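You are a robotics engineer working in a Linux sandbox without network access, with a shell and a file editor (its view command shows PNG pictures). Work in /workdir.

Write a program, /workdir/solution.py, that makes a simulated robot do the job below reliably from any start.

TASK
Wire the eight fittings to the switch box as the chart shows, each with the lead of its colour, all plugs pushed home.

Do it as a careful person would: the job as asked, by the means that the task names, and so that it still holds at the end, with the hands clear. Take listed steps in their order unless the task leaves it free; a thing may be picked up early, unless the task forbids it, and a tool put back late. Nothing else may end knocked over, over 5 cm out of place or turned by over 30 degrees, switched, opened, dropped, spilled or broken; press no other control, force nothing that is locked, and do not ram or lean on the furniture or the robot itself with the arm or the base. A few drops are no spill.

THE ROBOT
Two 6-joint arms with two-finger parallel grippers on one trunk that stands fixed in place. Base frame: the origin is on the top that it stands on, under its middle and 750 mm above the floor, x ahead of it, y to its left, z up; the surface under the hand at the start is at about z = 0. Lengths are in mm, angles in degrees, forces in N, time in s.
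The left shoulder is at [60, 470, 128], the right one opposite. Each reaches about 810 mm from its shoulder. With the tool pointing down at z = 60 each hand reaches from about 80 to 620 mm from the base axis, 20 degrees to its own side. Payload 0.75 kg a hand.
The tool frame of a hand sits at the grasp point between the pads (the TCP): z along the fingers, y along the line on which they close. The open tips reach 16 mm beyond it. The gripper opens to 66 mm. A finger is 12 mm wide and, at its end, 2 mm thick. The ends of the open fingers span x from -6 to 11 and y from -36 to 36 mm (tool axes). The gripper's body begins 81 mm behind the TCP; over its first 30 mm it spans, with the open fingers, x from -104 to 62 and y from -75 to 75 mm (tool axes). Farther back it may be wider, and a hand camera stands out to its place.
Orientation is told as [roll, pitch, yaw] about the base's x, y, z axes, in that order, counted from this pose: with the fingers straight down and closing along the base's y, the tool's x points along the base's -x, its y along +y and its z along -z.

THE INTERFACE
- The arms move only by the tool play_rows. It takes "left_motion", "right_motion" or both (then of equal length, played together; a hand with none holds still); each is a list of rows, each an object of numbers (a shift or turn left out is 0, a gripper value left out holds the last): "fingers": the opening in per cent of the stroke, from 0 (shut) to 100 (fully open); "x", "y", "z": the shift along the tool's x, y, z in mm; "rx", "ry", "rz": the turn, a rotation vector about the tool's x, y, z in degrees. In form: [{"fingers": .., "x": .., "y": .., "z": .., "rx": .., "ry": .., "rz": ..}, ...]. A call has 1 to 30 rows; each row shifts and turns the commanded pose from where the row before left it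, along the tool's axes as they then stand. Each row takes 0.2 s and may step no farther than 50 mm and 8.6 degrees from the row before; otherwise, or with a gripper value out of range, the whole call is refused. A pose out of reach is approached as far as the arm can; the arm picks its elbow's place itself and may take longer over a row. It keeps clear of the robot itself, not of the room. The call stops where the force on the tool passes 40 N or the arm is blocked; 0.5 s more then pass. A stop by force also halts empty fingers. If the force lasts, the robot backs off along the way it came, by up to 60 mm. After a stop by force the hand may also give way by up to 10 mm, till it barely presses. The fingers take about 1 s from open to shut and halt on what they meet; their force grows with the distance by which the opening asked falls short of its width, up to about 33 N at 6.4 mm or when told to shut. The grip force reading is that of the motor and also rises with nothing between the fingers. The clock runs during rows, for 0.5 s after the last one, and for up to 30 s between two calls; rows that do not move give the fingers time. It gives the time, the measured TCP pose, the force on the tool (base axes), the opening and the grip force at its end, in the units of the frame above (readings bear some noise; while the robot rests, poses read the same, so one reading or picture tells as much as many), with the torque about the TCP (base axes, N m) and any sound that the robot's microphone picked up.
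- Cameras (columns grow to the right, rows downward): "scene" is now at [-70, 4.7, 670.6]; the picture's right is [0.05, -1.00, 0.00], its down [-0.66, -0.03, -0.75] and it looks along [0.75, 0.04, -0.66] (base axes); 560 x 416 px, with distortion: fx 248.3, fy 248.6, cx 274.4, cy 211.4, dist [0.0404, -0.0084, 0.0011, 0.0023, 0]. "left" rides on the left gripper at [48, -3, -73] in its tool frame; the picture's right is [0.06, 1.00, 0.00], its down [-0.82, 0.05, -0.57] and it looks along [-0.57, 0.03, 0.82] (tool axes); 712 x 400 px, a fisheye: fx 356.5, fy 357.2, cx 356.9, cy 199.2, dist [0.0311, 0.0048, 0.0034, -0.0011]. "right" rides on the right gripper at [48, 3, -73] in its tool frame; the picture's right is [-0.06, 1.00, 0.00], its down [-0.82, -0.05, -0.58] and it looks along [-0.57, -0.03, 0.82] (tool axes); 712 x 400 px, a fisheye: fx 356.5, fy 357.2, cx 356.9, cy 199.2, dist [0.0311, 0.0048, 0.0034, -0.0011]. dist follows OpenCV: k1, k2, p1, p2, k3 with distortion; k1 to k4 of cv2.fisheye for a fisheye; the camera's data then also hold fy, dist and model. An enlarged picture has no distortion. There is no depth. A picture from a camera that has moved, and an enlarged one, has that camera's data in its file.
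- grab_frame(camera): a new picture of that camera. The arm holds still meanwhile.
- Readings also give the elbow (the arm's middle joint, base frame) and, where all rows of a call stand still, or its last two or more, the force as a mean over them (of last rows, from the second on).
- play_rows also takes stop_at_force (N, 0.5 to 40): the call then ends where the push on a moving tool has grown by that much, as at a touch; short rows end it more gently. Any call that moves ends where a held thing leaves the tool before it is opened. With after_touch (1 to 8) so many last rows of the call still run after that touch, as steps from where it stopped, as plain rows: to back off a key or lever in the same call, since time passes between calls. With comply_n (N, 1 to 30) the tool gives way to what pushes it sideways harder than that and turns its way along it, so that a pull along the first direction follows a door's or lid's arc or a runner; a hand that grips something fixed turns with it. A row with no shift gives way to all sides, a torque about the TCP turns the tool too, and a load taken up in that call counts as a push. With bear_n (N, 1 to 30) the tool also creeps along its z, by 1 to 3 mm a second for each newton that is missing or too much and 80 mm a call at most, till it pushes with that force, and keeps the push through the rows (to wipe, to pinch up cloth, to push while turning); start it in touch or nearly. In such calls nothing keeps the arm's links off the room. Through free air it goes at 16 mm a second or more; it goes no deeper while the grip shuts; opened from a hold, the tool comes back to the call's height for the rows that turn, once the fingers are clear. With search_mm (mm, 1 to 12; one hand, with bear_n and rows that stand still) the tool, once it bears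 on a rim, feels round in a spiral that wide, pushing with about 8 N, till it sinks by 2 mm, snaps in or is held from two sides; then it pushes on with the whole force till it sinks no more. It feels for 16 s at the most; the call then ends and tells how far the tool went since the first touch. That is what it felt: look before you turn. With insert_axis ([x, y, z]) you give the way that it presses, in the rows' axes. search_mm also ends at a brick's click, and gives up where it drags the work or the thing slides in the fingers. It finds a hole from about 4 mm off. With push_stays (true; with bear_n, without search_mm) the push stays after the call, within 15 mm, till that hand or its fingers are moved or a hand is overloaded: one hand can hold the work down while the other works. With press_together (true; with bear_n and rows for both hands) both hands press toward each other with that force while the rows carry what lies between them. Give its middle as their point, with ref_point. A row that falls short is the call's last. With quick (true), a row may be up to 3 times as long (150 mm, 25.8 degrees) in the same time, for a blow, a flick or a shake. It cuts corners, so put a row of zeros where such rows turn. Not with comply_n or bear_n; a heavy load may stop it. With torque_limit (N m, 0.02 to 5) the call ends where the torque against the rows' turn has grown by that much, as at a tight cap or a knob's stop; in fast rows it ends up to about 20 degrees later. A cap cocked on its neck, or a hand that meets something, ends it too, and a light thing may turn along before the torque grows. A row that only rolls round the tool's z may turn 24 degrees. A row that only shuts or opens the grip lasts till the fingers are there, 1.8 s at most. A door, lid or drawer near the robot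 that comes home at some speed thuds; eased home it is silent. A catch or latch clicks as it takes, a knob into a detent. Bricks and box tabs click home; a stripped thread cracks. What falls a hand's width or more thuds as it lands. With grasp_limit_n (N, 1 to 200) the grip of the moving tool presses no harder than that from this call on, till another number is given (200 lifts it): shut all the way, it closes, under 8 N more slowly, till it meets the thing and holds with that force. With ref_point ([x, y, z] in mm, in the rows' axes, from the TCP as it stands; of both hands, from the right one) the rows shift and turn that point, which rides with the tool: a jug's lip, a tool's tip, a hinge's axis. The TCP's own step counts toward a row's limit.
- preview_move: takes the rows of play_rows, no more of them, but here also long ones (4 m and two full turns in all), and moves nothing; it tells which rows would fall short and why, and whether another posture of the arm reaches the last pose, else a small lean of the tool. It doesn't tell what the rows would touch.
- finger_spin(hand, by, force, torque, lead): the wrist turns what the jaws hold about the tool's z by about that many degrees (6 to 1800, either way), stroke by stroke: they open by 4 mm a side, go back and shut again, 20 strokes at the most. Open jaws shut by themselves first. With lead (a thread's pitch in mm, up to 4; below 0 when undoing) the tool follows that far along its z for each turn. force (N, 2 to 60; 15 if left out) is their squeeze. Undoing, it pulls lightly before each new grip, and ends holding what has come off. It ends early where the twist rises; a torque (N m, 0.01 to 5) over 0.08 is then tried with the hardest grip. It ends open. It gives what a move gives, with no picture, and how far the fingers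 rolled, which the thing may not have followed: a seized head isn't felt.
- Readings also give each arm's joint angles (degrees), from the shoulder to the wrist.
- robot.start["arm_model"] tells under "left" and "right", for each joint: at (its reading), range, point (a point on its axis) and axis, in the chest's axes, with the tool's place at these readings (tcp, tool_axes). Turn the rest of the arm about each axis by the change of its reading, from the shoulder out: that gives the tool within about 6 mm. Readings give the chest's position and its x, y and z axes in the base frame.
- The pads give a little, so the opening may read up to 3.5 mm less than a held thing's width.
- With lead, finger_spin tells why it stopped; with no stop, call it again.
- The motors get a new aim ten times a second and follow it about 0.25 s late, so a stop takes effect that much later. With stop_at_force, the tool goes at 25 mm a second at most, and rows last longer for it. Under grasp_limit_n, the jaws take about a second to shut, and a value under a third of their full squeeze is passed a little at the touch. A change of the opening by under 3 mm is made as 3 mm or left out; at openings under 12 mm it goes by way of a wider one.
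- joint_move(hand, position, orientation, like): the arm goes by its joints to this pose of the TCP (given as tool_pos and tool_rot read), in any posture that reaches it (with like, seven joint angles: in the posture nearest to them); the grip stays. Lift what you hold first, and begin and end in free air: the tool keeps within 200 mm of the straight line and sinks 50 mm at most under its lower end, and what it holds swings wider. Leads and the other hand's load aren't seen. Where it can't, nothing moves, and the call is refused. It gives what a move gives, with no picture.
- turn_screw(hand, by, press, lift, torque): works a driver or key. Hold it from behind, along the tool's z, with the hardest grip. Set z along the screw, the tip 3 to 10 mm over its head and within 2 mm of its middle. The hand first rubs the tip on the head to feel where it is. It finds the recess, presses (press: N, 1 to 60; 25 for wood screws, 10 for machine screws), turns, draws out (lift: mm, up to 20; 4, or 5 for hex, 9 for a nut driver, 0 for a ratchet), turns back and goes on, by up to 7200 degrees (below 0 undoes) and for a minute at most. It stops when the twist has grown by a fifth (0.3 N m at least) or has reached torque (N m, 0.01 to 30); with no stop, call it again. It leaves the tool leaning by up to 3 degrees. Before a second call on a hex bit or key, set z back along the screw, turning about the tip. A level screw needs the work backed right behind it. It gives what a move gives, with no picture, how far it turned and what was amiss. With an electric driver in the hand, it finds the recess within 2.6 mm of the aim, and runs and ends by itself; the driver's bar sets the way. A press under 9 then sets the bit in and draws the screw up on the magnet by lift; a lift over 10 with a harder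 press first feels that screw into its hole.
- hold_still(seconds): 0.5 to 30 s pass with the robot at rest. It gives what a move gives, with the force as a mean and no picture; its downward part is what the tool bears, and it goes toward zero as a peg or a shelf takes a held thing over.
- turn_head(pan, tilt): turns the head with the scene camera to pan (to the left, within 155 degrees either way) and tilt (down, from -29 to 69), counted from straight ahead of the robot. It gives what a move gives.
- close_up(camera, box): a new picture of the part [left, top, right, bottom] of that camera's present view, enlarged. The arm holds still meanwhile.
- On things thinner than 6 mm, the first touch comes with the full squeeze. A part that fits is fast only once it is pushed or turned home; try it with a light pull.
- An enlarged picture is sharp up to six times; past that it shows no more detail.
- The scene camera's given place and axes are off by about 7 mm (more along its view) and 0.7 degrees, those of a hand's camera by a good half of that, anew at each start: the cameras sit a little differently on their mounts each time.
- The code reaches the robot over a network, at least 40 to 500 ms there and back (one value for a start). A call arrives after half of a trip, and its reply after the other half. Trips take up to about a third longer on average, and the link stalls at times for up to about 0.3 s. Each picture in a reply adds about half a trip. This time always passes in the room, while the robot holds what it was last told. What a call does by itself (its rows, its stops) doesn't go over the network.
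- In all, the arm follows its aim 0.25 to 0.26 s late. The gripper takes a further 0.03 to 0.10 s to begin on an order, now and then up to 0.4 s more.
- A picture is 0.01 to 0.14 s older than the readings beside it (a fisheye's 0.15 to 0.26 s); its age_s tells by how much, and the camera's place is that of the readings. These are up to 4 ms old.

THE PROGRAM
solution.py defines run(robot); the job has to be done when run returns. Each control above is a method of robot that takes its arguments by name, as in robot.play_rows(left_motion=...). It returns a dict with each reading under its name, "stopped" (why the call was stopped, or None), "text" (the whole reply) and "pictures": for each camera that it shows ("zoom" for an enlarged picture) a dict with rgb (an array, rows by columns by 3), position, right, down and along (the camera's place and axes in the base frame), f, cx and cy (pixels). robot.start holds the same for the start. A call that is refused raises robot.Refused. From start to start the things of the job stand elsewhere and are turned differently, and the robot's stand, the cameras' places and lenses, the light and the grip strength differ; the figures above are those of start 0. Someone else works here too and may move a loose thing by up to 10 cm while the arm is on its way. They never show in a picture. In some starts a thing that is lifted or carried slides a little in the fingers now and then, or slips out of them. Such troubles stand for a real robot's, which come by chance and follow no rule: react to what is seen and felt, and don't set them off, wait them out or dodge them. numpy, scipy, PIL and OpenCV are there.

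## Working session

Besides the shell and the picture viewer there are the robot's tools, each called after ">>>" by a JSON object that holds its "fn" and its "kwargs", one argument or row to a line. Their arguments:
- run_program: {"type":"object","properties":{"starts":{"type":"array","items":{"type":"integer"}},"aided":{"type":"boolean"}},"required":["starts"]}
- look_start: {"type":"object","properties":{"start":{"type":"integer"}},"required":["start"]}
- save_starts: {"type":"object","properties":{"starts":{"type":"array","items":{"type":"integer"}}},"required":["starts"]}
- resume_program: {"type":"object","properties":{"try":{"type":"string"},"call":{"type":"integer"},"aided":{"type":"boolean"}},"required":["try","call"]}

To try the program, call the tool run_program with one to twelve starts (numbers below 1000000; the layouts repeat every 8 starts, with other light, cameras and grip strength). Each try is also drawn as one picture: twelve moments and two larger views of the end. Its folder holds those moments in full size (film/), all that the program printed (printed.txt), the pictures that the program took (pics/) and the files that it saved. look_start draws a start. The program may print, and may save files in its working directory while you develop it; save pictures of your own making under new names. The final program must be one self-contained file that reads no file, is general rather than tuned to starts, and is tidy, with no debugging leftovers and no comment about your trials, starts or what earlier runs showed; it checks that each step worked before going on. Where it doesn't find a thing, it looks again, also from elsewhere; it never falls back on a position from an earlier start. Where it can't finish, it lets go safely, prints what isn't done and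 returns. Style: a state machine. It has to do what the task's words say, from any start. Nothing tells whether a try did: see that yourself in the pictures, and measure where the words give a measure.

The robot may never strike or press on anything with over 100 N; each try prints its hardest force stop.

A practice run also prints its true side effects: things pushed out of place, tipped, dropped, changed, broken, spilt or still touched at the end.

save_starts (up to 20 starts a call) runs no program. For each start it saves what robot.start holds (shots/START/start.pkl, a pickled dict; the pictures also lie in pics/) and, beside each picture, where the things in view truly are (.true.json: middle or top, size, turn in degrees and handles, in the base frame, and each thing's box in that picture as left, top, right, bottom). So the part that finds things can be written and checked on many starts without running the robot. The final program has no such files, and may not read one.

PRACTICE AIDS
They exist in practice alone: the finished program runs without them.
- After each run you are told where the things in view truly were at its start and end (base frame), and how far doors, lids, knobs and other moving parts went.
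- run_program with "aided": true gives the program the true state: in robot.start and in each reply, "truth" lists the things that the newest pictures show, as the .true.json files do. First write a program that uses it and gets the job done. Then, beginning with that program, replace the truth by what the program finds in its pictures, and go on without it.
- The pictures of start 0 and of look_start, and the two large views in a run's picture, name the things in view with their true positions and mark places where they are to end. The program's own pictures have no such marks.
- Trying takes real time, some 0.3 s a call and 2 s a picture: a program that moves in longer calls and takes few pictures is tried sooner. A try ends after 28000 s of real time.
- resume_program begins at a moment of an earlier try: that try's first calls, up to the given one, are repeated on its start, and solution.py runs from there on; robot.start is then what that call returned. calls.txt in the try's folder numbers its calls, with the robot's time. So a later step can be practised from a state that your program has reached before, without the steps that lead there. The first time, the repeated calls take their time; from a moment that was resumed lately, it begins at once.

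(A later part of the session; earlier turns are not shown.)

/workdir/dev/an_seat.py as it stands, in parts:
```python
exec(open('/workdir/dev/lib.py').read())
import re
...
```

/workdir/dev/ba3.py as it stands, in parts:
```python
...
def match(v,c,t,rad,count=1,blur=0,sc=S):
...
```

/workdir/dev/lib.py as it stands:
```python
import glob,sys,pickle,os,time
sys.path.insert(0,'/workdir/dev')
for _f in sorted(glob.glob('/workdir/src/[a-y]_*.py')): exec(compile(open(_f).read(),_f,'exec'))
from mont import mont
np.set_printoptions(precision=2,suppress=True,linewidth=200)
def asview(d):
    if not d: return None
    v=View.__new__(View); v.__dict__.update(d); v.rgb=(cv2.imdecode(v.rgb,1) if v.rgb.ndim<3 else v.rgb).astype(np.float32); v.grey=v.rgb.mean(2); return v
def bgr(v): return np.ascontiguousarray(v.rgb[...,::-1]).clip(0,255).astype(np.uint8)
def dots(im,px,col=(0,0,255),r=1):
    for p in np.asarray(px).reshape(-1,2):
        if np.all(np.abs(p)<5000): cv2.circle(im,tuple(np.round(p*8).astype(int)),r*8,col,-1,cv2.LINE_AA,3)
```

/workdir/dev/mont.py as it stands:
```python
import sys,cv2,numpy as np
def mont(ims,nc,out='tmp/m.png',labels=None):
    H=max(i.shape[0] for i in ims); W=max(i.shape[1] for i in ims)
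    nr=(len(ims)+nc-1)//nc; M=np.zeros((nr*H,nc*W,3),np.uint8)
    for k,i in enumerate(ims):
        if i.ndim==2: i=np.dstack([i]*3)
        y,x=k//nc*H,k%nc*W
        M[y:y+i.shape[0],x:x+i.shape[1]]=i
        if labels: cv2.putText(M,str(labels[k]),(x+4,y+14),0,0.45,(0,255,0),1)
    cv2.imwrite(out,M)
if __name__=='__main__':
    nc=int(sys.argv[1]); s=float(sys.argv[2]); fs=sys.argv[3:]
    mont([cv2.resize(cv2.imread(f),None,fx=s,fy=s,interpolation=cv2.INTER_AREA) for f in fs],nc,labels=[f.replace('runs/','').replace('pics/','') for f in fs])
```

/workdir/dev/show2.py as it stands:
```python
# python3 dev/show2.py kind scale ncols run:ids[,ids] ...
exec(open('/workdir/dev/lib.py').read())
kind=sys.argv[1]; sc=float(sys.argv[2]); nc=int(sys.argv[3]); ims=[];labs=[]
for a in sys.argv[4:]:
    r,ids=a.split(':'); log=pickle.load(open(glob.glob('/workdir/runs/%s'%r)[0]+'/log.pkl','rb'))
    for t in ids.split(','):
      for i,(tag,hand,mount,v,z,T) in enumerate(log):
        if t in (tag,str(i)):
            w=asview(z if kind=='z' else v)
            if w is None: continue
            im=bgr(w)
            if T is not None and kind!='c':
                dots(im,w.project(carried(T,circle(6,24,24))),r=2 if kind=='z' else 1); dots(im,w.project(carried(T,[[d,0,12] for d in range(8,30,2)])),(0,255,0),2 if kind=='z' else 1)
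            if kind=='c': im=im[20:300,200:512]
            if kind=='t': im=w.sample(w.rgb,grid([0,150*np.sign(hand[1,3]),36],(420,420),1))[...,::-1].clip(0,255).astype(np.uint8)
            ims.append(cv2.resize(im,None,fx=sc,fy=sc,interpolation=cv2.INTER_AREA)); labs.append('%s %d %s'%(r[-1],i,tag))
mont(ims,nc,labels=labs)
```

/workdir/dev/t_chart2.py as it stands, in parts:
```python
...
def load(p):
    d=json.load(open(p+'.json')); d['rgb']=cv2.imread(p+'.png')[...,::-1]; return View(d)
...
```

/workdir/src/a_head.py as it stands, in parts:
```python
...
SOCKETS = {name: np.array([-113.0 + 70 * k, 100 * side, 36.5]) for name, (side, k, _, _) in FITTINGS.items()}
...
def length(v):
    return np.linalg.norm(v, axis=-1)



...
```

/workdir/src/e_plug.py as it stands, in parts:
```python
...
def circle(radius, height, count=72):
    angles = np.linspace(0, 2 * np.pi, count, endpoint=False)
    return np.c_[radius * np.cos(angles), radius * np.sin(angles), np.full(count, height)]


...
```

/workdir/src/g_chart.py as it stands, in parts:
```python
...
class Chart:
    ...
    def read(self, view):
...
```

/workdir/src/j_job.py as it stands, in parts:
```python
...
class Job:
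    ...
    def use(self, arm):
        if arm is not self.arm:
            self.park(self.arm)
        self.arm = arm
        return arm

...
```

```bash
cd /workdir; python3 dev/brief.py runs/022_start*
```

```text
== runs/022_start10
55.6 YELLOW (1, 5)  BLOWER #13 1.00 z25 lean2 b90 tilt-15. e76 k-0.3 k2.5 * P16 z36.4
100.5 YELLOW (1, 4)  4 #19 0.99 z26 lean16 b9 tilt-30. e79 k1.1 k-0.1 k2.4 * P16 z36.4
168.1 WHITE (1, 2)  STERN LIGHT #27 1.00 z26 lean1 b90 tilt-5. e114 k1.4 k2.8 * P17 z36.8
220.3 WHITE (1, 3)  6 #33 1.00 z27 lean13 b162 tilt-30. e112 k2.3 * P15 z36.6
268.6 BLUE (1, 1)  CAMERA #39 1.00 z25 lean1 b90 tilt-10. e66 k3.1 * P18 z36.7
300.9 BLUE (1, 0)  2 #44 1.00 z26 lean1 b18 tilt-30. e87 k2.0 * P18 z36.3
347.4 RED (1, 6)  RADIO #50 0.99 z25 lean1 b90 tilt-10. e114 k1.4 k1.9 * P14 z36.6
399.5 RED (1, 7)  8 #56 0.99 z25 lean1 b168 tilt-30. e105 k0.8 k0.3 k2.7 * P16 z36.4
28.1 BROWN (-1, 3)  BILGE PUMP #64 0.97 z25 lean1 b-90 tilt-35. e-86 k0.5 k2.5 P17 * P19 z36.0
535.7 BROWN (-1, 2)  3 #70 0.97 z26 lean11 b-12 tilt-20. e-79 k2.6 * P15 z36.5
578.7 GREY (-1, 4)  BOW LIGHT #76 0.99 z24 lean2 b-90 tilt0. e-90 (#78 carry 0.81) (#78 carry 0.81) k1.7 k2.2 * P17 z36.6
631.6 GREY (-1, 5)  7 #82 1.00 z24 lean1 b-171 tilt-40. e-103 k1.2 k0.1 k3.5 * P14 z36.1
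701.4 PURPLE (-1, 6)  SOUNDER #90 1.00 z24 lean0 b-90 tilt-20. e-76 k1.8 k3.1 * P17 z36.2
757.8 PURPLE (-1, 7)  1 #96 1.00 z25 lean1 b-162 tilt-15. e-87 k0.7 k1.9 * P16 z36.4
820.6 ORANGE (-1, 1)  HORN #103 0.97 z24 lean2 b-90 tilt0. e-114 k1.3 k2.2 * P18 z36.4
867.7 ORANGE (-1, 0)  5 #109 0.96 z37 lean32 b-19 tilt-30. e-82 (#110 carry 0.73) (#110 carry 0.72) (#111 carry 0.77) k0.5 k0.7 k0.8 k0.6 k0.6 k0.8 k0.8 k0.3  TROUBLE the ORANGE plug does not go into 5 k1.6 k-0.2 k3.9 z27.6
1041.9 ORANGE (-1, 0)  5 #126 0.98 z25 lean7 b-39 tilt-30. e-82 k2.9 * P17 z36.4
== runs/022_start14
53.8 YELLOW (1, 5)  BLOWER #12 1.00 z25 lean1 b90 tilt-25. e76 k1.7 k0.8 k1.1 k1.0 k3.8 * P12 z36.4
152.5 YELLOW (1, 4)  4 #21 0.99 z26 lean15 b15 tilt-5. e79 k2.1 P19 * P21 z36.6
198.1 WHITE (1, 2)  STERN LIGHT #27 1.00 z25 lean2 b90 tilt0. e114 k1.9 * P15 z36.5
240.3 WHITE (1, 3)  6 #32 1.00 z26 lean12 b162 tilt-20. e112 k1.6 k1.6 k2.3 * P15 z36.3
310.7 BLUE (1, 1)  CAMERA #40 1.00 z25 lean1 b93 tilt-5. e66 k1.7 k1.6 k2.0 * P18 z36.6
375.9 BLUE (1, 0)  2 #47 1.00 z25 lean1 b15 tilt0. e87 k2.0 * P18 z36.3
417.6 RED (1, 6)  RADIO #53 0.99 z25 lean0 b90 tilt0. e114 k2.0 * P17 z36.5
460.4 RED (1, 7)  8 #58 1.00 z24 lean0 b165 tilt-30. e105 k1.7 k0.7 k0.4 k1.9 * P16 z36.3
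68.1 BROWN (-1, 3)  BILGE PUMP #67 0.97 z25 lean1 b-90 tilt-25. e-86 k0.8 k1.9 P18 * P21 z36.2
595.6 BROWN (-1, 2)  3 #73 0.97 z26 lean10 b-12 tilt-10. e-79 k1.6 k0.8 k0.9 k-1.3 k1.2 k0.7 k2.1 * P16 z36.3
719.7 GREY (-1, 4)  BOW LIGHT #85 0.99 z25 lean3 b-90 tilt0. e-90 (#87 carry 0.77) (#87 carry 0.77) k2.7 * P16 (#89 seat 0.84) (#89 seat 0.84) z36.7
763.8 GREY (-1, 5)  7 #90 1.00 z24 lean2 b-168 tilt-35. e-103 k0.7 k0.8 k2.6 * P14 z36.5
843.5 PURPLE (-1, 6)  SOUNDER #98 1.00 z24 lean0 b-90 tilt-10. e-66 k1.8 k1.1 k0.2 k1.3 k1.6 k1.3 k1.8 * P13 z36.5
966.9 PURPLE (-1, 7)  1 #109 1.00 z24 lean1 b-165 tilt-10. e-87 k2.4 * P14 z36.3
1009.1 ORANGE (-1, 1)  HORN #115 0.98 z25 lean3 b-90 tilt0. e-114 k2.5 * P17 z36.5
1047.6 ORANGE (-1, 0)  5 #120 0.98 z27 lean13 b-21 tilt-25. e-72 k0.9 k1.9 * P14 z36.3
== runs/022_start16
58.1 YELLOW (1, 5)  BLOWER #13 1.00 z25 lean2 b90 tilt-20. e86 k2.7 * P15 z36.4
115.9 YELLOW (1, 4)  4 #18 1.00 z26 lean16 b15 tilt0. e79 k2.6 * P15 z36.3
166.1 WHITE (1, 2)  STERN LIGHT #24 1.00 z25 lean1 b90 tilt0. e114 k1.9 * P16 z36.8
208.3 WHITE (1, 3)  6 #29 0.99 z27 lean16 b166 tilt-10. e112 k1.6 k2.5 * P15 z36.4
276.8 BLUE (1, 1)  CAMERA #36 1.00 z25 lean0 b90 tilt0. e66 k0.5 k2.8 * P18 z36.4
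332.7 BLUE (1, 0)  2 #42 1.00 z25 lean1 b18 tilt0. e87 k1.9 * P16 z37.0
377.9 RED (1, 6)  RADIO #48 1.00 z25 lean1 b90 tilt0. e114 k2.4 * P18 z36.4
419.9 RED (1, 7)  8 #53 0.99 z25 lean1 b165 tilt-25. e115 k2.0 * P16 z36.2
72.6 BROWN (-1, 3)  BILGE PUMP #59 0.96 z25 lean1 b-90 tilt-45. e-106 (#61 carry 0.76) (#61 carry 0.71) (#62 enter 0.73) (#62 enter 0.76) k2.6 P20 P21 (#63 seat 0.77) (#63 seat 0.76) P23 P25 (#64 seat 0.70) (#64 seat 0.66)  TROUBLE the BROWN plug is not seen in the hand z39.6
539.0 BROWN BILGE PUMP  BILGE PUMP #66 0.66 z31 lean5 #67 0.73 z34 lean6 #68 0.69 z38 lean7  TROUBLE the BROWN plug is not where it stood 
558.3 BROWN (-1, 2)  3 #70 0.97 z26 lean15 b-16 tilt-40. e-89 k0.6 k0.9 k2.8 * P18 z36.4
638.1 GREY (-1, 4)  BOW LIGHT #77 1.00 z24 lean0 b-90 tilt-10. e-90 k1.7 k1.9 * P17 (#82 seat 0.80) (#82 seat 0.80) z36.5
689.4 GREY (-1, 5)  HORN #83 1.00 z24 lean0 b-171 tilt-20. e-103 k0.4 k2.0 z46.9
476.3 GREY HORN  7 #89 0.92 z47 lean15 b-112 tilt-40. e-93 k1.7 k0.9 k0.8 k1.4 k2.6 * P17 z36.4
747.2 PURPLE (-1, 6)  SOUNDER #99 1.00 z24 lean0 b-90 tilt-35. e-86 k0.9 k-0.9 k1.0 k-3.7 k2.4 * P15 z36.3
950.8 PURPLE (-1, 7)  1 #108 0.99 z23 lean0 b-168 tilt-35. e-87 k2.0 * P16 z36.4
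1003.8 ORANGE (-1, 1)  HORN #114 0.98 z25 lean0 b-90 tilt-20. e-114 k0.4 k1.2 k1.6 k1.3 k0.1 k0.2 k1.7 k0.3  TROUBLE the ORANGE plug does not go into HORN k4.5 z24.9
1167.1 ORANGE (-1, 1)  HORN #129 0.99 z25 lean1 b-105 tilt-20. e-114 k1.3 k1.9 P18 P20 P21 P24  TROUBLE the ORANGE plug does not go home in HORN z39.7
1251.2 ORANGE HORN  HORN #137 1.00 z40 lean2 b-116 tilt-20. e-116 P16 P20 P20 P21  TROUBLE the ORANGE plug does not go home in HORN z38.8
1289.2 ORANGE HORN  HORN #142 0.99 z40 lean3 b-116 tilt-20. e-116 P17 P19 P21 P22  TROUBLE the ORANGE plug does not go home in HORN z39.1
1328.8 ORANGE (-1, 0)  5 #147 0.98 z30 lean15 b-11 tilt-45. e-92 k-0.2 k-0.0 k-0.0 k-0.3 k0.6 k-0.5 k0.3 k0.2  TROUBLE the ORANGE plug does not go into 5 k-0.3 k-0.4 k-0.4 k-1.1 k-0.1 (#165 enter 0.72) (#165 enter 0.72) k3.9 z25.8
1569.9 ORANGE (-1, 0)  5 #167 0.48 z26 lean6 #168 0.51 z23 lean10 #169 0.50 z12 lean7  TROUBLE the ORANGE plug is not where it stood 
== runs/022_start9
51.8 YELLOW (1, 5)  BLOWER #12 1.00 z24 lean1 b90 tilt-20. e86 k1.5 k1.3 k1.3 k0.6 k3.0 * P17 z36.4
161.3 YELLOW (1, 4)  4 #21 0.98 z26 lean15 b15 tilt-5. e79 k2.2 * P17 z36.4
202.6 WHITE (1, 2)  STERN LIGHT #27 1.00 z26 lean1 b90 tilt0. e114 k1.5 k1.8 P18 * P17 (#32 seat 0.82) (#32 seat 0.82) z36.6
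259.6 WHITE (1, 3)  6 #33 1.00 z27 lean13 b162 tilt-15. e112 k1.2 k1.3 k1.3 k0.4 k0.4 k1.0 k0.7 k1.7  TROUBLE the WHITE plug does not go into 6 k3.7 z27.5
406.5 WHITE (1, 3)  6 #48 0.43 z26 lean20 #49 0.55 z18 lean15 #50 0.48 z22 lean16  TROUBLE the WHITE plug is not where it stood 
423.1 BLUE (1, 1)  CAMERA #52 1.00 z26 lean1 b90 tilt0. e66 k2.4 * P17 z36.2
463.0 BLUE (1, 0)  2 #57 1.00 z26 lean3 b21 tilt0. e87 k1.8 k1.5 k0.2 k2.5 * P17 z36.3
536.5 RED (1, 6)  RADIO #66 0.99 z25 lean0 b90 tilt0. e114 k2.9 * P16 z36.2
576.3 RED (1, 7)  8 #71 1.00 z25 lean0 b-180 tilt-25. e115 k1.0 k1.7 k2.1 P16 P19 P20 P19 (#78 seat 0.53) (#78 seat 0.68)  TROUBLE the RED plug is not seen in the hand z24.1
662.9 RED 8  8 #80 1.00 z43 lean5 b115 tilt-25. e125 P20 P20 P22 P21  TROUBLE the RED plug does not go home in 8 z38.8
698.6 RED 8  8 #85 1.00 z40 lean4 b115 tilt-25. e125 * P14 z36.3
66.0 BROWN (-1, 3)  BILGE PUMP #89 0.98 z25 lean1 b-90 tilt-25. e-86 k1.0 k1.5 k0.3 k0.9 k1.0 k0.4 k1.0 k0.9  TROUBLE the BROWN plug does not go into BILGE PUMP k5.3 z26.7
884.1 BROWN (-1, 3)  BILGE PUMP #104 0.97 z25 lean1 b-84 tilt-25. e-86 k1.6 k1.3 k0.7 k0.5 k1.4 k0.6 k0.6 k0.5  TROUBLE the BROWN plug does not go into BILGE PUMP k7.9 z24.2
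1017.4 BROWN (-1, 3)  BILGE PUMP #119 0.97 z25 lean1 b-83 tilt-25. e-86 k1.3 k3.2 P16 P19 * P18 z36.7
1081.7 BROWN (-1, 2)  3 #126 0.97 z27 lean12 b-15 tilt-15. e-79 k0.9 k1.6 k2.4 P19 P21 * z36.8
1156.6 GREY (-1, 4)  BOW LIGHT #134 0.99 z24 lean3 b-90 tilt0. e-90 k0.9 k2.9 * P16 (#139 seat 0.83) (#139 seat 0.83) z36.5
1210.1 GREY (-1, 5)  7 #140 1.00 z24 lean2 b-171 tilt-35. e-103 k1.3 k2.1 * P17 z36.3
1267.0 PURPLE (-1, 6)  SOUNDER #147 1.00 z24 lean0 b-90 tilt-10. e-76 k1.6 k1.4 k0.4 k2.6 * P18 z36.5
1350.7 PURPLE (-1, 7)  1 #155 0.99 z25 lean0 b-162 tilt-10. e-87 k2.5 * P15 z36.5
1392.7 ORANGE (-1, 1)  HORN #161 0.98 z25 lean2 b-90 tilt0. e-114 k2.7 * P16 z36.3
1432.2 ORANGE (-1, 0)  5 #166 0.97 z29 lean14 b-22 tilt-25. e-82 k0.3 k1.5 k1.1 k0.5 k1.9 * P16 z36.6
```

```bash
cd /workdir; sed -n '/^locate t 53.8/,/^locate t 198/p' runs/022_start14/log.txt | cut -c1-170 | grep -v marks; sed -n '/^locate t 689.4/,/^locate t 476/p' runs/022_start16/log.txt | cut -c1-170
```

```text
locate t 53.8 YELLOW (1, 5) -> BLOWER
    [12] top 1.00 [ 52.9 234.6  24.9] [-0.8  0.8] off [-0.4 -0.4 -0.1] [-0.8  0.8  0. ]
    boot 90
grasp t 71.8
    plan left 2.2 [   0.  -25. -160.] end 76 want 66
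    trim t 76.1 [ 51.7 235.9  73. ] [  0.  -26.2 -69.9] F [-0.7, 0.2, -0.6] w 27.9 0.9
    trim t 78.2 [ 52.8 236.3  47. ] [  0.3 -26.  -69.9] F [1.3, 0.3, 1.6] w 27.9 1.0
    grip t 79.8 [ 52.6 235.9  46.4] [  0.5 -26.2 -70.2] F [-0.7, 0.8, 3.4] w 12.6 12.6
carry t 81.8
    [13] top 1.00 [ 54.9 234.7  41.4] [0.1 0.2] off [ 0.2 -0.2  0.5] [ 1.  -0.8  0. ]
    [14] top 0.99 [ 96.5 103.   79.5] [-0.1 -0. ] off [-0.1 -0.  -0. ] [-0.1  0.2  0. ]
enter t 85.7
    [15] top 1.00 [ 97.2 100.   51.6] [0.1 0.2] off [-0.1 -0.1 -0. ] [-0.1  0.1  0. ]
    sink 39.0 [97.  99.7 37.4] F [-0.9, 1.1, 0.7]
    trim t 91.5 [ 96.5 100.5  69.5] [  0.4 -25.8 -84.4] F [-0.9, 1.1, 0.7] w 12.6 0.3
    sink 30.5 [97.1 99.8 34.8] F [-3.7, 3.0, 4.2]
    peck 1.7 [ 0.1 -0.2 -1.7]
    [16] top 1.00 [ 97.2 100.7  48.4] [ 0.1 -0.5] off [0.1 0.1 0.1] [-0.  -0.2  0. ]
    trim t 103.2 [ 97.1 100.   74.4] [  0.6 -25.9 -84.6] F [1.9, -0.6, 0.1] w 12.6 0.6
    sink 30.5 [ 97.3 100.5  35.7] F [-2.6, 0.9, 2.4]
    peck 0.8 [ 0.3  0.5 -0.8]
    [17] top 0.99 [96.6 99.3 52.8] [-1.  1.] off [-0.3 -0.2  0. ] [-1.   0.9 -0. ]
    sink 39.0 [ 95.9 100.   38.9] F [-2.0, 0.0, 0.6]
    trim t 117.3 [ 97.2 100.3  72.8] [  0.8 -25.9 -84.6] F [-2.1, 0.8, -0.5] w 12.6 0.8
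    sink 30.5 [97.4 98.8 35.4] F [-1.4, 2.3, 4.2]
    peck 1.1 [-0.9 -1.2 -1.1]
    [18] top 1.00 [ 96.6 101.8  50.5] [ 0.6 -2.2] off [0.3 0.3 0.1] [ 1.  -1.6 -0. ]
    sink 39.0 [ 97.  101.5  38.8] F [-0.9, 1.7, 0.0]
    trim t 131.4 [ 97.5 100.3  72.6] [  0.2 -24.7 -84.1] F [-1.9, 0.4, 0.2] w 12.2 1.3
    sink 30.5 [ 98.6 100.4  35.5] F [-1.6, 1.6, 4.2]
    peck 1.0 [ 2.3 -0.8 -1. ]
    [19] top 0.98 [94.9 97.  49.9] [-0.1 -0.8] off [ 0.1 -0.   0. ] [ 0.1 -0.4 -0. ]
    trim t 141.7 [96.1 98.8 71.9] [  1.2 -26.3 -85.1] F [3.9, -1.9, -0.5] w 12.6 0.3
    sink 30.5 [ 97.  100.6  32.7] F [0.9, 0.5, 6.9]
    peck 3.8 [ 0.7  1.7 -3.8]
seat t 144.1
    !! 147.0 None ['heard: snap']
    press t 147.0 [ 96.2 100.9  58.1] [  0.2 -26.6 -84.6] F [6.3, -4.8, 11.9] w 12.6 1.0
    [20] top 1.00 [ 97.  100.1  36.4] [-0.5 -0.2] off [ 0.1 -0.   0.1] [-0.4 -0.   0. ]
release t 148.2
    grip t 150.2 [ 95.7 100.9  58.4] [  0.2 -26.6 -84.5] F [2.5, -2.1, -0.4] w 25.5 25.5
locate t 152.5 YELLOW (1, 4) -> 4
    [21] top 0.99 [ 16.9 233.1  26. ] [-13.4  -6.5] off [-1.9  0.6  1. ] [-13.6  -6.6   0. ]
    boot 15
grasp t 154.8
    plan left 0.7 [   0.   -5. -160.] end 79 want 79
    trim t 158.9 [  8.8 229.7  68.4] [   2.4   10.1 -145. ] F [0.1, -0.3, 0.5] w 27.5 1.1
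    trim t 162.2 [  8.8 228.7  47.3] [   2.     9.7 -145.2] F [-1.0, 0.7, -0.3] w 27.5 1.1
    grip t 163.6 [  8.9 228.8  47.2] [   2.     9.7 -145.2] F [-0.6, 1.0, -0.2] w 12.6 12.6
carry t 165.6
    [22] top 0.97 [ 19.1 232.   42.3] [-13.4  -7. ] off [ 0.6 -0.  -0.2] [ 0.5  0.  -0. ]
    [23] top 0.95 [-32.3  26.5 104.7] [ 0.4 -0.2] off [0.2 0.1 0.1] [ 0.1 -0.1  0. ]
enter t 170.5
    [24] top 0.96 [-31.   26.8  49.7] [-0.  -0.3] off [ 0. -0.  0.] [-0.1 -0.1 -0. ]
    trim t 181.7 [-30.2  21.7  74.4] [  0.8  -5.4 -80.6] F [-1.9, 2.1, -0.6] w 12.6 0.9
    sink 30.5 [-29.6  24.8  34.4] F [-0.1, 0.7, 4.2]
    peck 2.1 [ 0.4 -1.2 -2.1]
seat t 184.2
    press t 187.0 [-30.   21.1  62.5] [  0.6  -5.4 -80.5] F [-3.9, 4.7, 18.6] w 12.6 1.0
    !! 189.9 None ['heard: snap']
    press t 189.9 [-29.9  21.3  58.1] [  0.5  -5.4 -80.5] F [-2.8, 4.0, 20.7] w 12.6 1.0
    [25] top 0.98 [-29.9  25.3  36.6] [ 0.1 -3.4] off [0.6 0.1 0.9] [ 0.7 -3.4  0. ]
release t 191.1
    grip t 193.2 [-29.6  21.3  59.1] [  0.5  -5.4 -80.4] F [-2.0, 0.5, 0.3] w 25.5 25.5
locate t 198.1 WHITE (1, 2) -> STERN LIGHT
locate t 689.4 GREY (-1, 5) -> HORN
    [83] marks 7 corr [-0.3  0.6 -0.1  0.   0.   0. ]
    [83] top 1.00 [  52.1 -233.8   24.4] [-0.3  0.1] off [-1.2 -0.4 -0.6] [ 0.3 -0.1  0. ]
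    boot -171
grasp t 692.1
    plan right 1.3 [  0. -20. 170.] end -103 want -93
    trim t 699.9 [  52.  -233.2   71.1] [ -1.1 -21.1   0.4] F [-1.1, -0.1, -0.2] w 27.7 0.4
    trim t 701.9 [  52.6 -233.8   46.7] [ -0.3 -20.   -1.1] F [-1.9, -0.3, 0.9] w 27.7 0.3
    grip t 703.5 [  53.2 -234.2   46. ] [ -0.2 -20.   -1.2] F [-1.3, -1.0, 3.6] w 12.5 12.5
carry t 705.7
    [84] marks 0 corr [0. 0. 0. 0. 0. 0.]
    [84] top 0.98 [  54.  -234.6   42.3] [-0.1  0.2] off [ 0.1 -0.1  1.7] [ 0.  -0.2 -0. ]
    [85] marks 13 corr [ 0.3 -0.4 -0.1  0.   0.1 -0.1]
    [85] top 0.97 [-45.4 -98.8 104.4] [-0.3 -0.4] off [-0.2  0.  -0.1] [-0.   0.2 -0. ]
enter t 710.6
    [86] marks 8 corr [-0.2  0.2  0.1  0.  -0.   0. ]
    [86] top 1.00 [ -44.9 -100.2   51.5] [0.1 0.3] off [ 0. -0.  0.] [-0.  0. -0.]
    sink 39.0 [ -44.8 -100.9   37.8] F [-2.1, -1.6, -0.5]
    trim t 725.0 [-42.8 -98.8  69.2] [ -0.1 -19.9  67. ] F [0.2, -0.6, -0.3] w 12.5 0.8
    sink 30.5 [-41.1 -98.1  36.1] F [-3.0, -2.9, 3.4]
    peck 0.4 [ 1.9  1.9 -0.4]
    [87] marks 8 corr [ 0.1 -0.  -0.1  0.  -0.   0. ]
    [87] top 1.00 [-43.1 -99.9  51.3] [ 0.  -0.1] off [-0.  0. -0.] [-0.  0. -0.]
    sink 39.0 [-42.9 -99.6  40.2] F [-1.7, -1.0, -0.4]
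    trim t 732.3 [-42.6 -99.6  71.2] [  0.2 -20.1  66.5] F [-1.7, -1.0, -0.4] w 12.5 0.3
    sink 30.5 [-43.3 -99.6  34.5] F [-4.6, -5.0, 3.6]
    peck 2.0 [-0.3  0.4 -2. ]
rest t 734.8
    sink 61.5 [-42.6 -99.2  65. ] F [-2.1, -2.8, 7.7]
    [88] marks 8 corr [-0.1 -0.  -0.3 -0.   0.   0. ]
    [88] top 1.00 [-42.2 -98.6  46.9] [ 0.6 -0.1] off [ 0.1 -0.   0.1] [ 0.   0.2 -0. ]
release t 738.6
    grip t 741.0 [-41.2 -98.2  68.4] [  0.4 -19.7  66.3] F [-2.3, -2.0, -0.5] w 25.7 25.7
locate t 476.3 GREY HORN -> 7
```

```bash
cd /workdir; cat > dev/an_peck.py <<'EOF'
exec(open('/workdir/dev/lib.py').read())
import re,matplotlib; matplotlib.use('Agg'); import matplotlib.pyplot as plt
D=[]
for d in sys.argv[1:]:
    for l in open(d+'/log.txt'):
        if l.startswith('locate'): goal=l.split('->')[1].strip()
        m=re.match(r'\s+sink 30.5 \[(.*?)\] F \[(.*?)\]',l)
        if m and goal in SOCKETS:
            p=np.array(m[1].split(),float)-SOCKETS[goal]; F=np.array(m[2].split(','),float)
            if length(p[:2])<10: D.append([*p,*F,np.sign(SOCKETS[goal][1])])
D=np.array(D); f,a=plt.subplots(1,3,figsize=(15,5))
a[0].scatter(length(D[:,:2]),-D[:,2],c=D[:,5],cmap='jet'); a[0].set_xlabel('lateral');a[0].set_ylabel('depth')
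c=a[1].scatter(D[:,5],-D[:,2],c=np.minimum(length(D[:,:2]),3),cmap='jet'); a[1].set_xlabel('Fz'); plt.colorbar(c)
c=a[2].scatter(D[:,0],D[:,1]*D[:,6],c=-D[:,2],cmap='jet'); plt.colorbar(c); a[2].axis('equal')
plt.tight_layout(); plt.savefig('/workdir/tmp/m.png',dpi=80)
EOF
python3 dev/an_peck.py runs/022_start*
```

```text
Traceback (most recent call last):
  File "/workdir/dev/an_peck.py", line 2, in <module>
    import re,matplotlib; matplotlib.use('Agg'); import matplotlib.pyplot as plt
    ^^^^^^^^^^^^^^^^^^^^
ModuleNotFoundError: No module named 'matplotlib'
```

View /workdir/tmp/m.png

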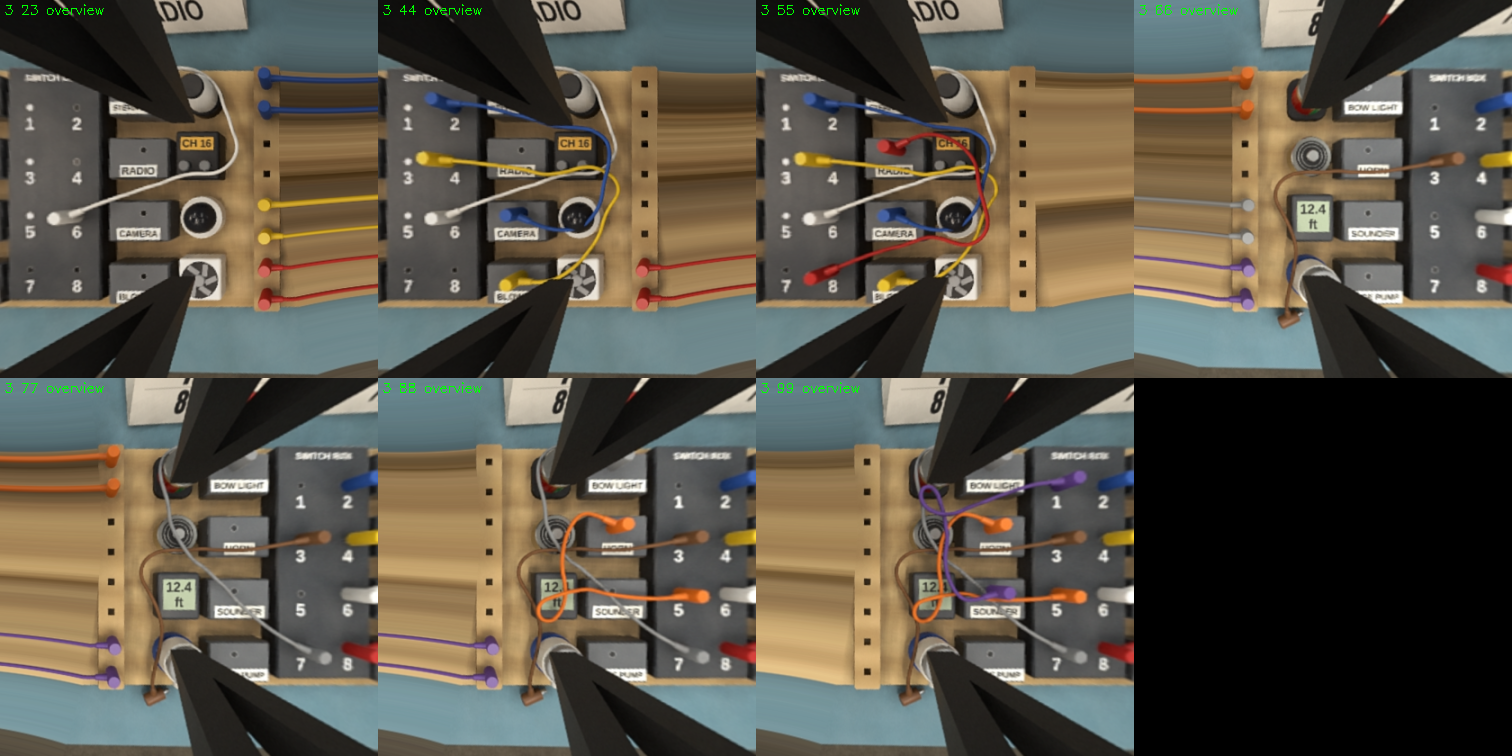

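```bash
cd /workdir; cat >> dev/lib.py <<'EOF'
def scatter(x,y,c,label='',size=420):
    x,y,c=map(np.asarray,(x,y,c)); im=np.full((size,size,3),255,np.uint8)
    lo=np.array([x.min(),y.min()]); hi=np.array([x.max(),y.max()]); lo,hi=lo-.07*(hi-lo),hi+.07*(hi-lo)
    P=lambda a,b:(int((a-lo[0])/(hi[0]-lo[0])*size),int(size-(b-lo[1])/(hi[1]-lo[1])*size))
    for k in (0,1):
        st=min([s for s in (.1,.2,.5,1,2,5,10,20,50,100) if (hi[k]-lo[k])/s<11])
        for v in np.arange(np.ceil(lo[k]/st)*st,hi[k],st):
            a,b=(P(v,lo[1]),P(v,hi[1])) if k==0 else (P(lo[0],v),P(hi[0],v)); cv2.line(im,a,b,(215,215,215)); cv2.putText(im,'%g'%round(v,2),(a[0]+1,a[1]-3),0,.35,(0,0,0))
    col=cv2.applyColorMap(((c-c.min())/(np.ptp(c)+1e-9)*255).astype(np.uint8),cv2.COLORMAP_JET)[:,0]
    for a,b,k in zip(x,y,col): cv2.circle(im,P(a,b),3,k.tolist(),-1,cv2.LINE_AA)
    cv2.putText(im,label+' c:%.1f..%.1f'%(c.min(),c.max()),(30,14),0,.45,(0,0,0)); return im
EOF
cat > dev/an_peck.py <<'EOF'
exec(open('/workdir/dev/lib.py').read())
import re
D=[]
for d in sys.argv[1:]:
    for l in open(d+'/log.txt'):
        if l.startswith('locate'): goal=l.split('->')[1].strip()
        m=re.match(r'\s+sink 30.5 \[(.*?)\] F \[(.*?)\]',l)
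        if m and goal in SOCKETS:
            p=np.array(m[1].split(),float)-SOCKETS[goal]; F=np.array(m[2].split(','),float)
            if length(p[:2])<10: D.append([*p,*F,np.sign(SOCKETS[goal][1])])
D=np.array(D)
cv2.imwrite('tmp/m.png',np.hstack([scatter(length(D[:,:2]),-D[:,2],D[:,5],'depth vs lateral, F'),scatter(D[:,5],-D[:,2],np.minimum(length(D[:,:2]),3),'depth vs F, lateral'),scatter(D[:,0],D[:,1]*D[:,6],-D[:,2],'y*side vs x, depth')]))
EOF
python3 dev/an_peck.py runs/022_start*
```

```text
(no output)
```

View /workdir/tmp/m.png

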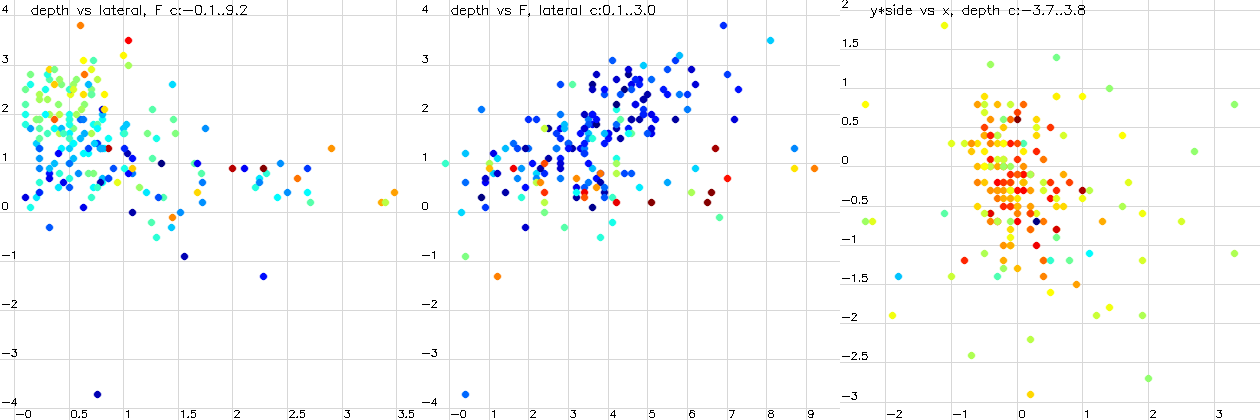

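```bash
cd /workdir; python3 dev/show2.py z 0.42 5 022_start16:61,62,64,66,68,88,89,136,137,142 022_start9:78,80 022_start10:109,110,78; cp tmp/m.png tmp/m1.png; python3 dev/show2.py t 0.8 4 022_start16:76,98,113,146 022_start10:102,108 022_start14:114,126; cp tmp/m.png tmp/m2.png; grep -c . runs/022_start16/log.txt; python3 - <<'EOF'
import pickle
for r in ('16','10','14'):
    print(r,[i for i,e in enumerate(pickle.load(open(f'/workdir/runs/022_start{r}/log.pkl','rb'))) if e[0]=='overview'])
EOF
```

```text
867
16 [23, 35, 47, 58, 65, 69, 98, 113, 136, 141, 146, 170]
10 [26, 38, 49, 63, 75, 89, 102, 131]
14 [26, 39, 52, 66, 84, 97, 114, 126]
```

View /workdir/tmp/m1.png

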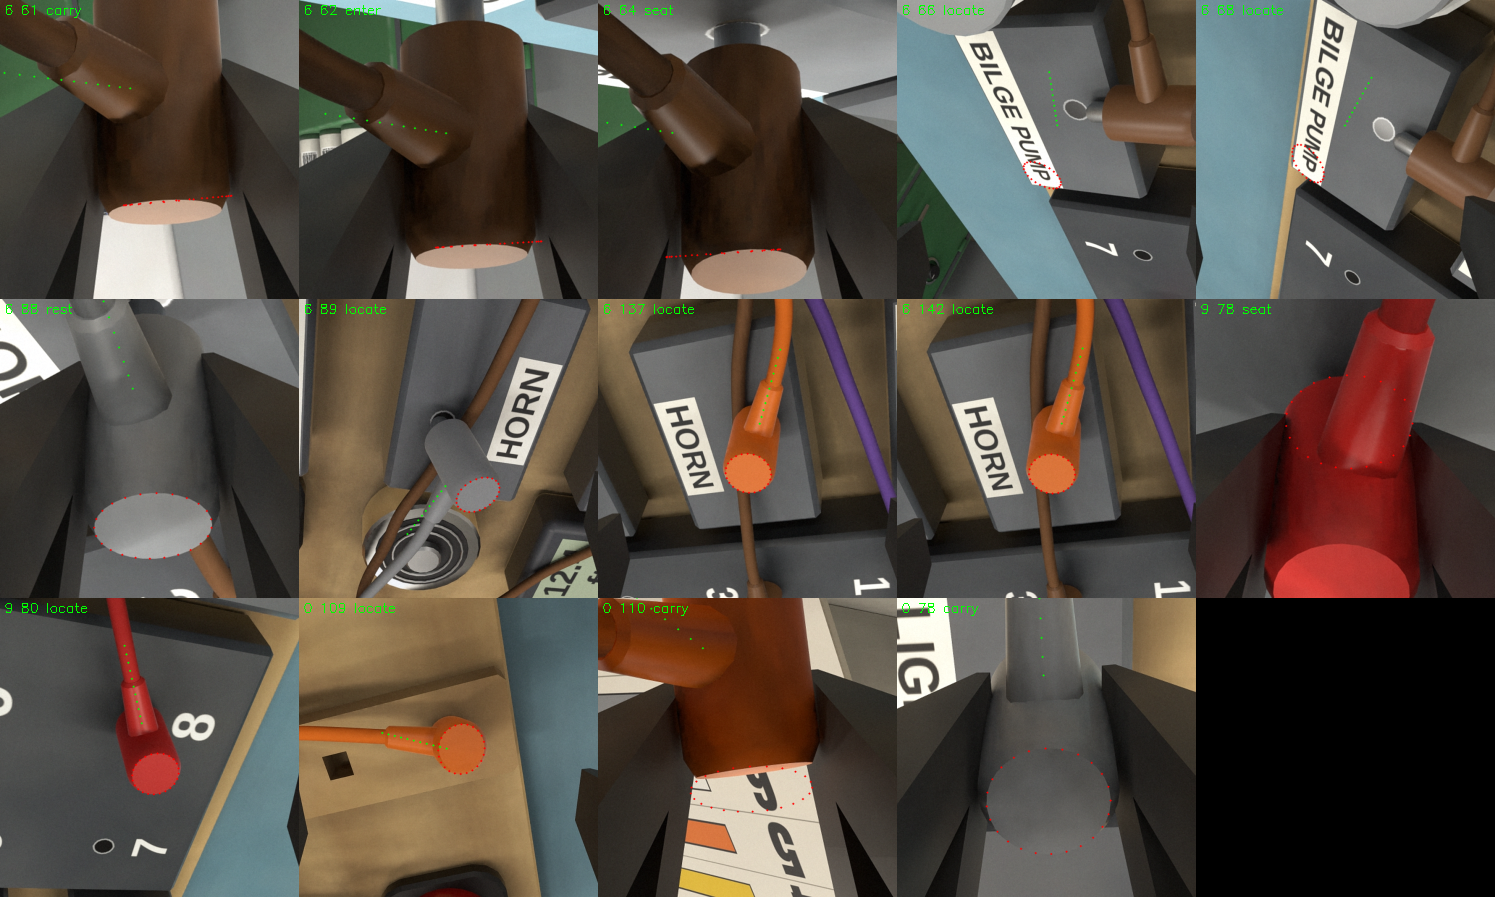

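View /workdir/tmp/m2.png

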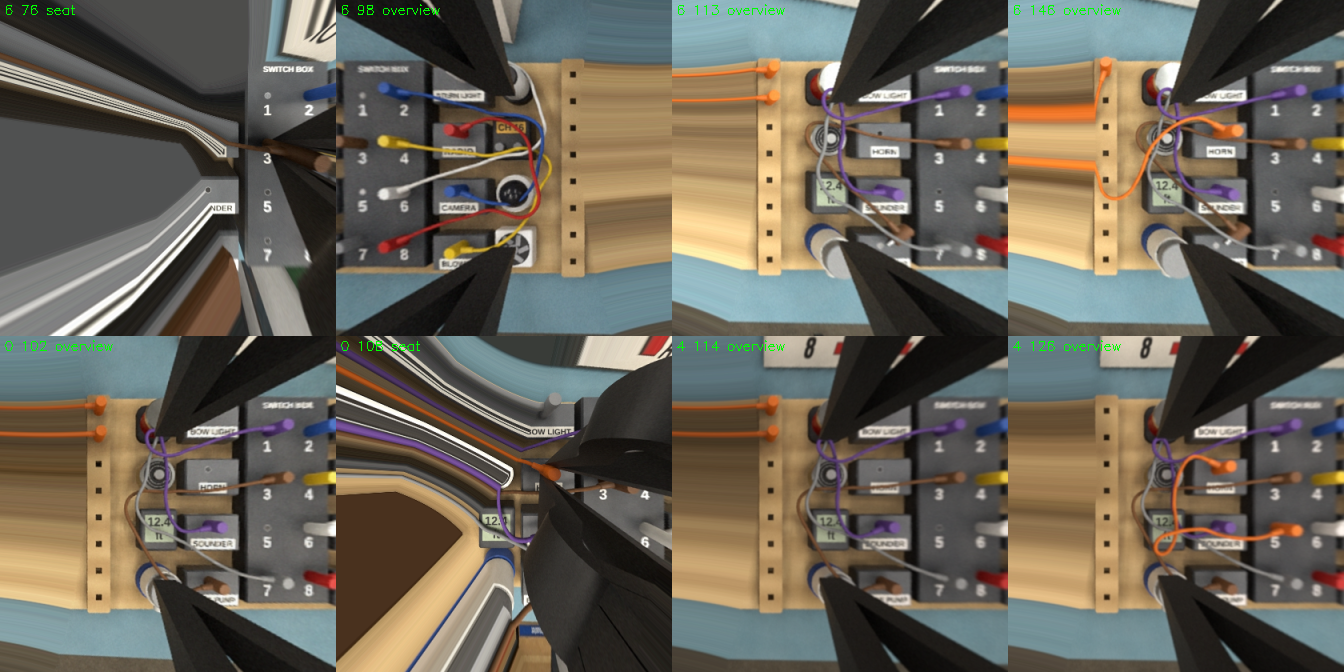

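```bash
cd /workdir; sed -n '/^locate t 576.3/,/^locate t 66.0/p' runs/022_start9/log.txt | cut -c1-150 | grep -v -e marks -e ' sink 39' | tail -n +9| head -70;  sed -n '/^locate t 72.6/,/^locate t 539/p' runs/022_start16/log.txt | cut -c1-150
```

```text
carry t 590.1
    [72] top 1.00 [121.2 235.1  40.5] [-0.2  0.4] off [ 0.4 -0.1 -0.7] [ 0.8  0.2 -0. ]
    [73] top 1.00 [ 88.2  27.3 103.2] [-2.   1.9] off [-0.3 -0.1 -0.3] [-0.9  2.8  0. ]
enter t 594.8
    [74] top 0.98 [90.2 26.6 46.7] [ 0.8 -1.4] off [ 1.7  0.3 -3.4] [ 0.2 -1.4 -0. ]
    trim t 612.6 [91.9 23.2 83.4] [  0.7 -22.8 -55.4] F [3.9, -3.6, 0.1] w 12.5 0.2
    sink 30.5 [87.7 26.8 35.5] F [-2.4, 1.8, 2.4]
    peck 1.0 [-2.3  0.8 -1. ]
    [75] top 0.99 [85.9 27.4 50.6] [ 0.7 -0.3] off [ 0.  -0.   0.1] [-0.  0.  0.]
    trim t 624.8 [91.  24.2 78.2] [  0.2 -23.5 -54.9] F [1.1, -2.2, 0.5] w 12.5 0.1
    sink 30.5 [89.4 26.8 34.8] F [-3.8, 3.6, 2.9]
    peck 1.7 [-0.6  0.8 -1.7]
    [76] top 0.99 [89.4 27.  48.2] [-1.3  1.5] off [-0.7 -0.2  0.1] [-0.9  2.5  0. ]
    trim t 636.1 [91.2 24.8 78.8] [  0.2 -23.3 -54.7] F [4.4, -3.6, 0.4] w 12.5 0.4
    sink 30.5 [90.1 26.8 34.4] F [-2.2, 2.7, 0.8]
    peck 2.1 [-1.2  0.8 -2.1]
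seat t 638.5
    press t 641.3 [90.2 25.3 68.1] [ -0.  -22.6 -54.8] F [3.6, -2.8, 15.5] w 12.5 1.0
    press t 644.1 [89.9 25.8 67.7] [  0.1 -22.8 -55. ] F [1.8, -2.5, 18.8] w 12.5 1.0
    [77] top 1.00 [89.6 26.6 42.6] [-3.   4.3] off [-1.  -0.1  0.3] [-0.3  3.5 -0. ]
    press t 648.8 [89.3 26.5 67.3] [  0.2 -22.4 -55.3] F [3.0, -2.6, 19.5] w 12.8 1.0
    press t 651.6 [88.  28.1 61.1] [  0.2 -21.6 -55.5] F [2.1, -2.7, 19.1] w 12.8 1.0
    [78] top 0.53 [89.4 27.  40.9] [-4.8  6.6] off [-3.  -0.6  6.5] [-0.9  3.8 -0. ]
    [78] top 0.68 [84.4 33.5 24.1] [ 1.3 -0.3] off [ 6.2  1.4 -9.7] [ 1.9 -5.  -0. ]
  TROUBLE the RED plug is not seen in the hand
recover t 653.0
    grip t 657.1 [88.7 28.2 61.5] [  0.3 -21.7 -55.5] F [2.3, -2.1, 0.1] w 29.5 29.5
locate t 662.9 RED 8 -> 8
    [80] top 1.00 [89.8 26.8 42.6] [-2.7  4.6] off [ 0.8 -0.2  3.1] [-0.5  5.4  0. ]
    boot 115
grasp t 665.5
    plan left 1.9 [   0.  -25. -170.] end 125 want 115
    trim t 669.8 [89.  29.9 88.8] [ -0.9 -30.5 -54.6] F [0.1, -0.9, 0.7] w 27.5 0.9
    trim t 673.0 [88.2 29.8 65.1] [ -1.2 -30.5 -54. ] F [-0.9, 0.9, -0.1] w 27.5 0.7
    grip t 674.6 [88.3 29.8 65.1] [ -1.2 -30.6 -54. ] F [0.5, 0.3, 1.4] w 12.8 12.8
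    [81] top 1.00 [89.8 27.  42. ] [-1.2  4.9] off [ 0.1 -0.1  0. ] [ 1.  -0.8  0. ]
seat t 674.6
    press t 677.9 [88.3 29.  63.4] [ -1.1 -30.8 -54.3] F [-2.0, 0.4, 19.7] w 12.5 1.0
    press t 680.7 [88.2 28.9 63.3] [ -1.  -30.9 -54.5] F [-1.1, 0.9, 19.6] w 12.5 1.0
    [82] top 1.00 [89.8 26.6 40.3] [-1.8  4.7] off [-0.  -0.1  0.1] [-0.5 -0.2  0. ]
    press t 685.5 [88.3 29.1 63.1] [ -0.9 -30.8 -54.9] F [1.0, -1.8, 21.5] w 12.5 1.0
    press t 688.5 [87.9 29.3 60.8] [ -0.9 -30.6 -55. ] F [3.0, -3.0, 21.4] w 12.5 1.0
    [83] top 1.00 [89.7 26.6 38.8] [-2.8  5.6] off [-0.5 -0.1  0.8] [-0.5  1.4  0. ]
  TROUBLE the RED plug does not go home in 8
recover t 689.9
    grip t 693.0 [88.  29.  61.1] [ -0.7 -30.7 -55.2] F [0.8, -0.1, -0.1] w 29.5 29.5
locate t 698.6 RED 8 -> 8
    [85] top 1.00 [89.8 26.6 39.6] [-1.2  3.3] off [ 0.6 -0.1  0.1] [0.3 3.5 0. ]
    boot 115
grasp t 701.2
    plan left 1.9 [   0.  -25. -170.] end 125 want 115
    trim t 705.6 [89.9 28.1 85.3] [ -1. -28. -55.] F [1.0, -0.3, -0.3] w 27.5 0.8
    trim t 708.8 [89.8 28.6 62.9] [ -0.8 -28.6 -55.1] F [0.4, 0.3, -0.4] w 27.5 0.8
    grip t 710.1 [89.3 28.  62.8] [ -0.8 -28.7 -55.1] F [-1.3, -1.8, 2.3] w 12.8 12.8
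    [86] top 1.00 [90.1 26.3 38.8] [0.1 2.6] off [ 0.6 -0.  -0.9] [ 1.1 -1.5 -0. ]
seat t 710.1
    !! 713.5 None ['heard: snap']
    press t 713.5 [89.4 27.6 60.5] [ -1.  -28.7 -54.9] F [1.4, -2.3, 13.9] w 12.5 1.0
    [87] top 1.00 [90.1 26.2 36.3] [-0.2  2.5] off [ 0.  -0.1  0. ] [-0.5  0.   0. ]
release t 714.7
    grip t 717.0 [89.8 27.1 60.3] [ -1.  -29.  -54.8] F [2.6, -1.9, 0.9] w 25.5 25.5
locate t 66.0 BROWN (-1, 3) -> BILGE PUMP
locate t 72.6 BROWN (-1, 3) -> BILGE PUMP
    [59] marks 9 corr [ 0.4 -0.8 -0.2 -0.1  0.  -0.1]
    [59] top 0.96 [ -18.2 -235.3   24.9] [0.6 0.6] off [ 0.3 -0.7 -0.1] [-0.6 -0.6  0. ]
    boot -90
grasp t 480.0
    plan right 10.5 [  0. -45. 150.] end -106 want -66
    trim t 486.8 [ -19.8 -238.9   70. ] [ -0.1 -44.2  59.3] F [-1.3, -0.8, 0.5] w 28.1 1.2
    trim t 490.3 [ -18.9 -238.7   49.4] [ -0.3 -44.   61.2] F [-1.5, -0.6, 0.0] w 28.1 1.0
    grip t 492.0 [ -19.4 -238.2   49.7] [  0.2 -44.2  60.6] F [-0.1, 0.0, 1.4] w 12.5 12.5
carry t 494.1
    [60] marks 0 corr [0. 0. 0. 0. 0. 0.]
    [60] top 0.98 [ -16.6 -238.9   43. ] [-0.9 10.2] off [4.1 0.7 1.6] [ 1.5 -9.8  0. ]
    [61] marks 6 corr [ 1.2  0.1  0.3  0.1 -0.1 -0.1]
    [61] top 0.76 [  95.  -100.1   74.9] [ 5.9 -1.4] off [ 1.6 -2.4 -4.6] [-5.9 -0.1  0. ]
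    [61] top 0.71 [ 96.6 -95.   74.9] [ 5.2 -0.6] off [-3.7 -2.3 -4.6] [-5.  -0.7 -0. ]
enter t 498.4
    [62] marks 4 corr [-0.1  0.4 -0.5 -0.   0.1 -0. ]
    [62] top 0.73 [ 97.7 -91.2  49.8] [ 0.8 -0.7] off [-9.2 -0.6 -0. ] [-1.   0.8 -0. ]
    [62] top 0.76 [ 97.4 -93.2  49.8] [ 0.5 -0.2] off [-7.2 -0.3 -0. ] [-0.6  0.4 -0. ]
    trim t 510.2 [  93.6 -104.8   71.5] [ -5.4 -54.   50.8] F [3.1, 1.6, -0.8] w 12.5 1.0
    sink 30.5 [ 97.6 -99.7  33.9] F [-0.7, -1.0, 2.8]
    peck 2.6 [ 0.6  0.3 -2.6]
seat t 512.7
    press t 515.6 [  91.8 -104.2   67.7] [ -3.7 -53.9  49.4] F [-1.7, -1.9, 20.3] w 12.5 1.0
    press t 518.5 [  90.7 -105.5   65.9] [ -2.8 -53.6  48.6] F [-0.6, -0.4, 20.7] w 12.5 1.0
    [63] marks 5 corr [ 0.1 -0.1 -0.1 -0.   0.  -0. ]
    [63] top 0.77 [  94.6 -101.7   41.7] [-0.5  2.8] off [2.  0.7 0.6] [1.1 0.1 0. ]
    [63] top 0.76 [  94.4 -101.9   41.7] [-0.4  2.7] off [2.2 0.5 0.7] [1.  0.2 0. ]
    press t 524.1 [  90.9 -107.    65.3] [ -0.3 -53.1  46.1] F [0.3, -1.7, 23.2] w 12.5 1.0
    press t 527.2 [  89.7 -108.4   63.4] [  0.7 -52.7  45.2] F [-0.1, -1.0, 24.6] w 12.5 1.0
    [64] marks 4 corr [ 0.4 -0.1  0.5  0.  -0.  -0. ]
    [64] top 0.70 [  90.6 -103.2   39.4] [ 3.6 -0.9] off [-1.2 -1.4  0.9] [-3.   2.3  0. ]
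    [64] top 0.66 [  90.2 -110.9   39.6] [1.1 1.6] off [6.4 0.2 0.8] [0.  0.6 0. ]
  TROUBLE the BROWN plug is not seen in the hand
recover t 528.7
    grip t 533.0 [  85.8 -107.1   62.5] [  2.  -52.3  44. ] F [-0.5, 0.6, -1.0] w 30.4 30.4
    [65] marks 18 corr [-0.4  0.   0.  -0.   0.   0.2]
locate t 539.0 BROWN BILGE PUMP -> BILGE PUMP
```

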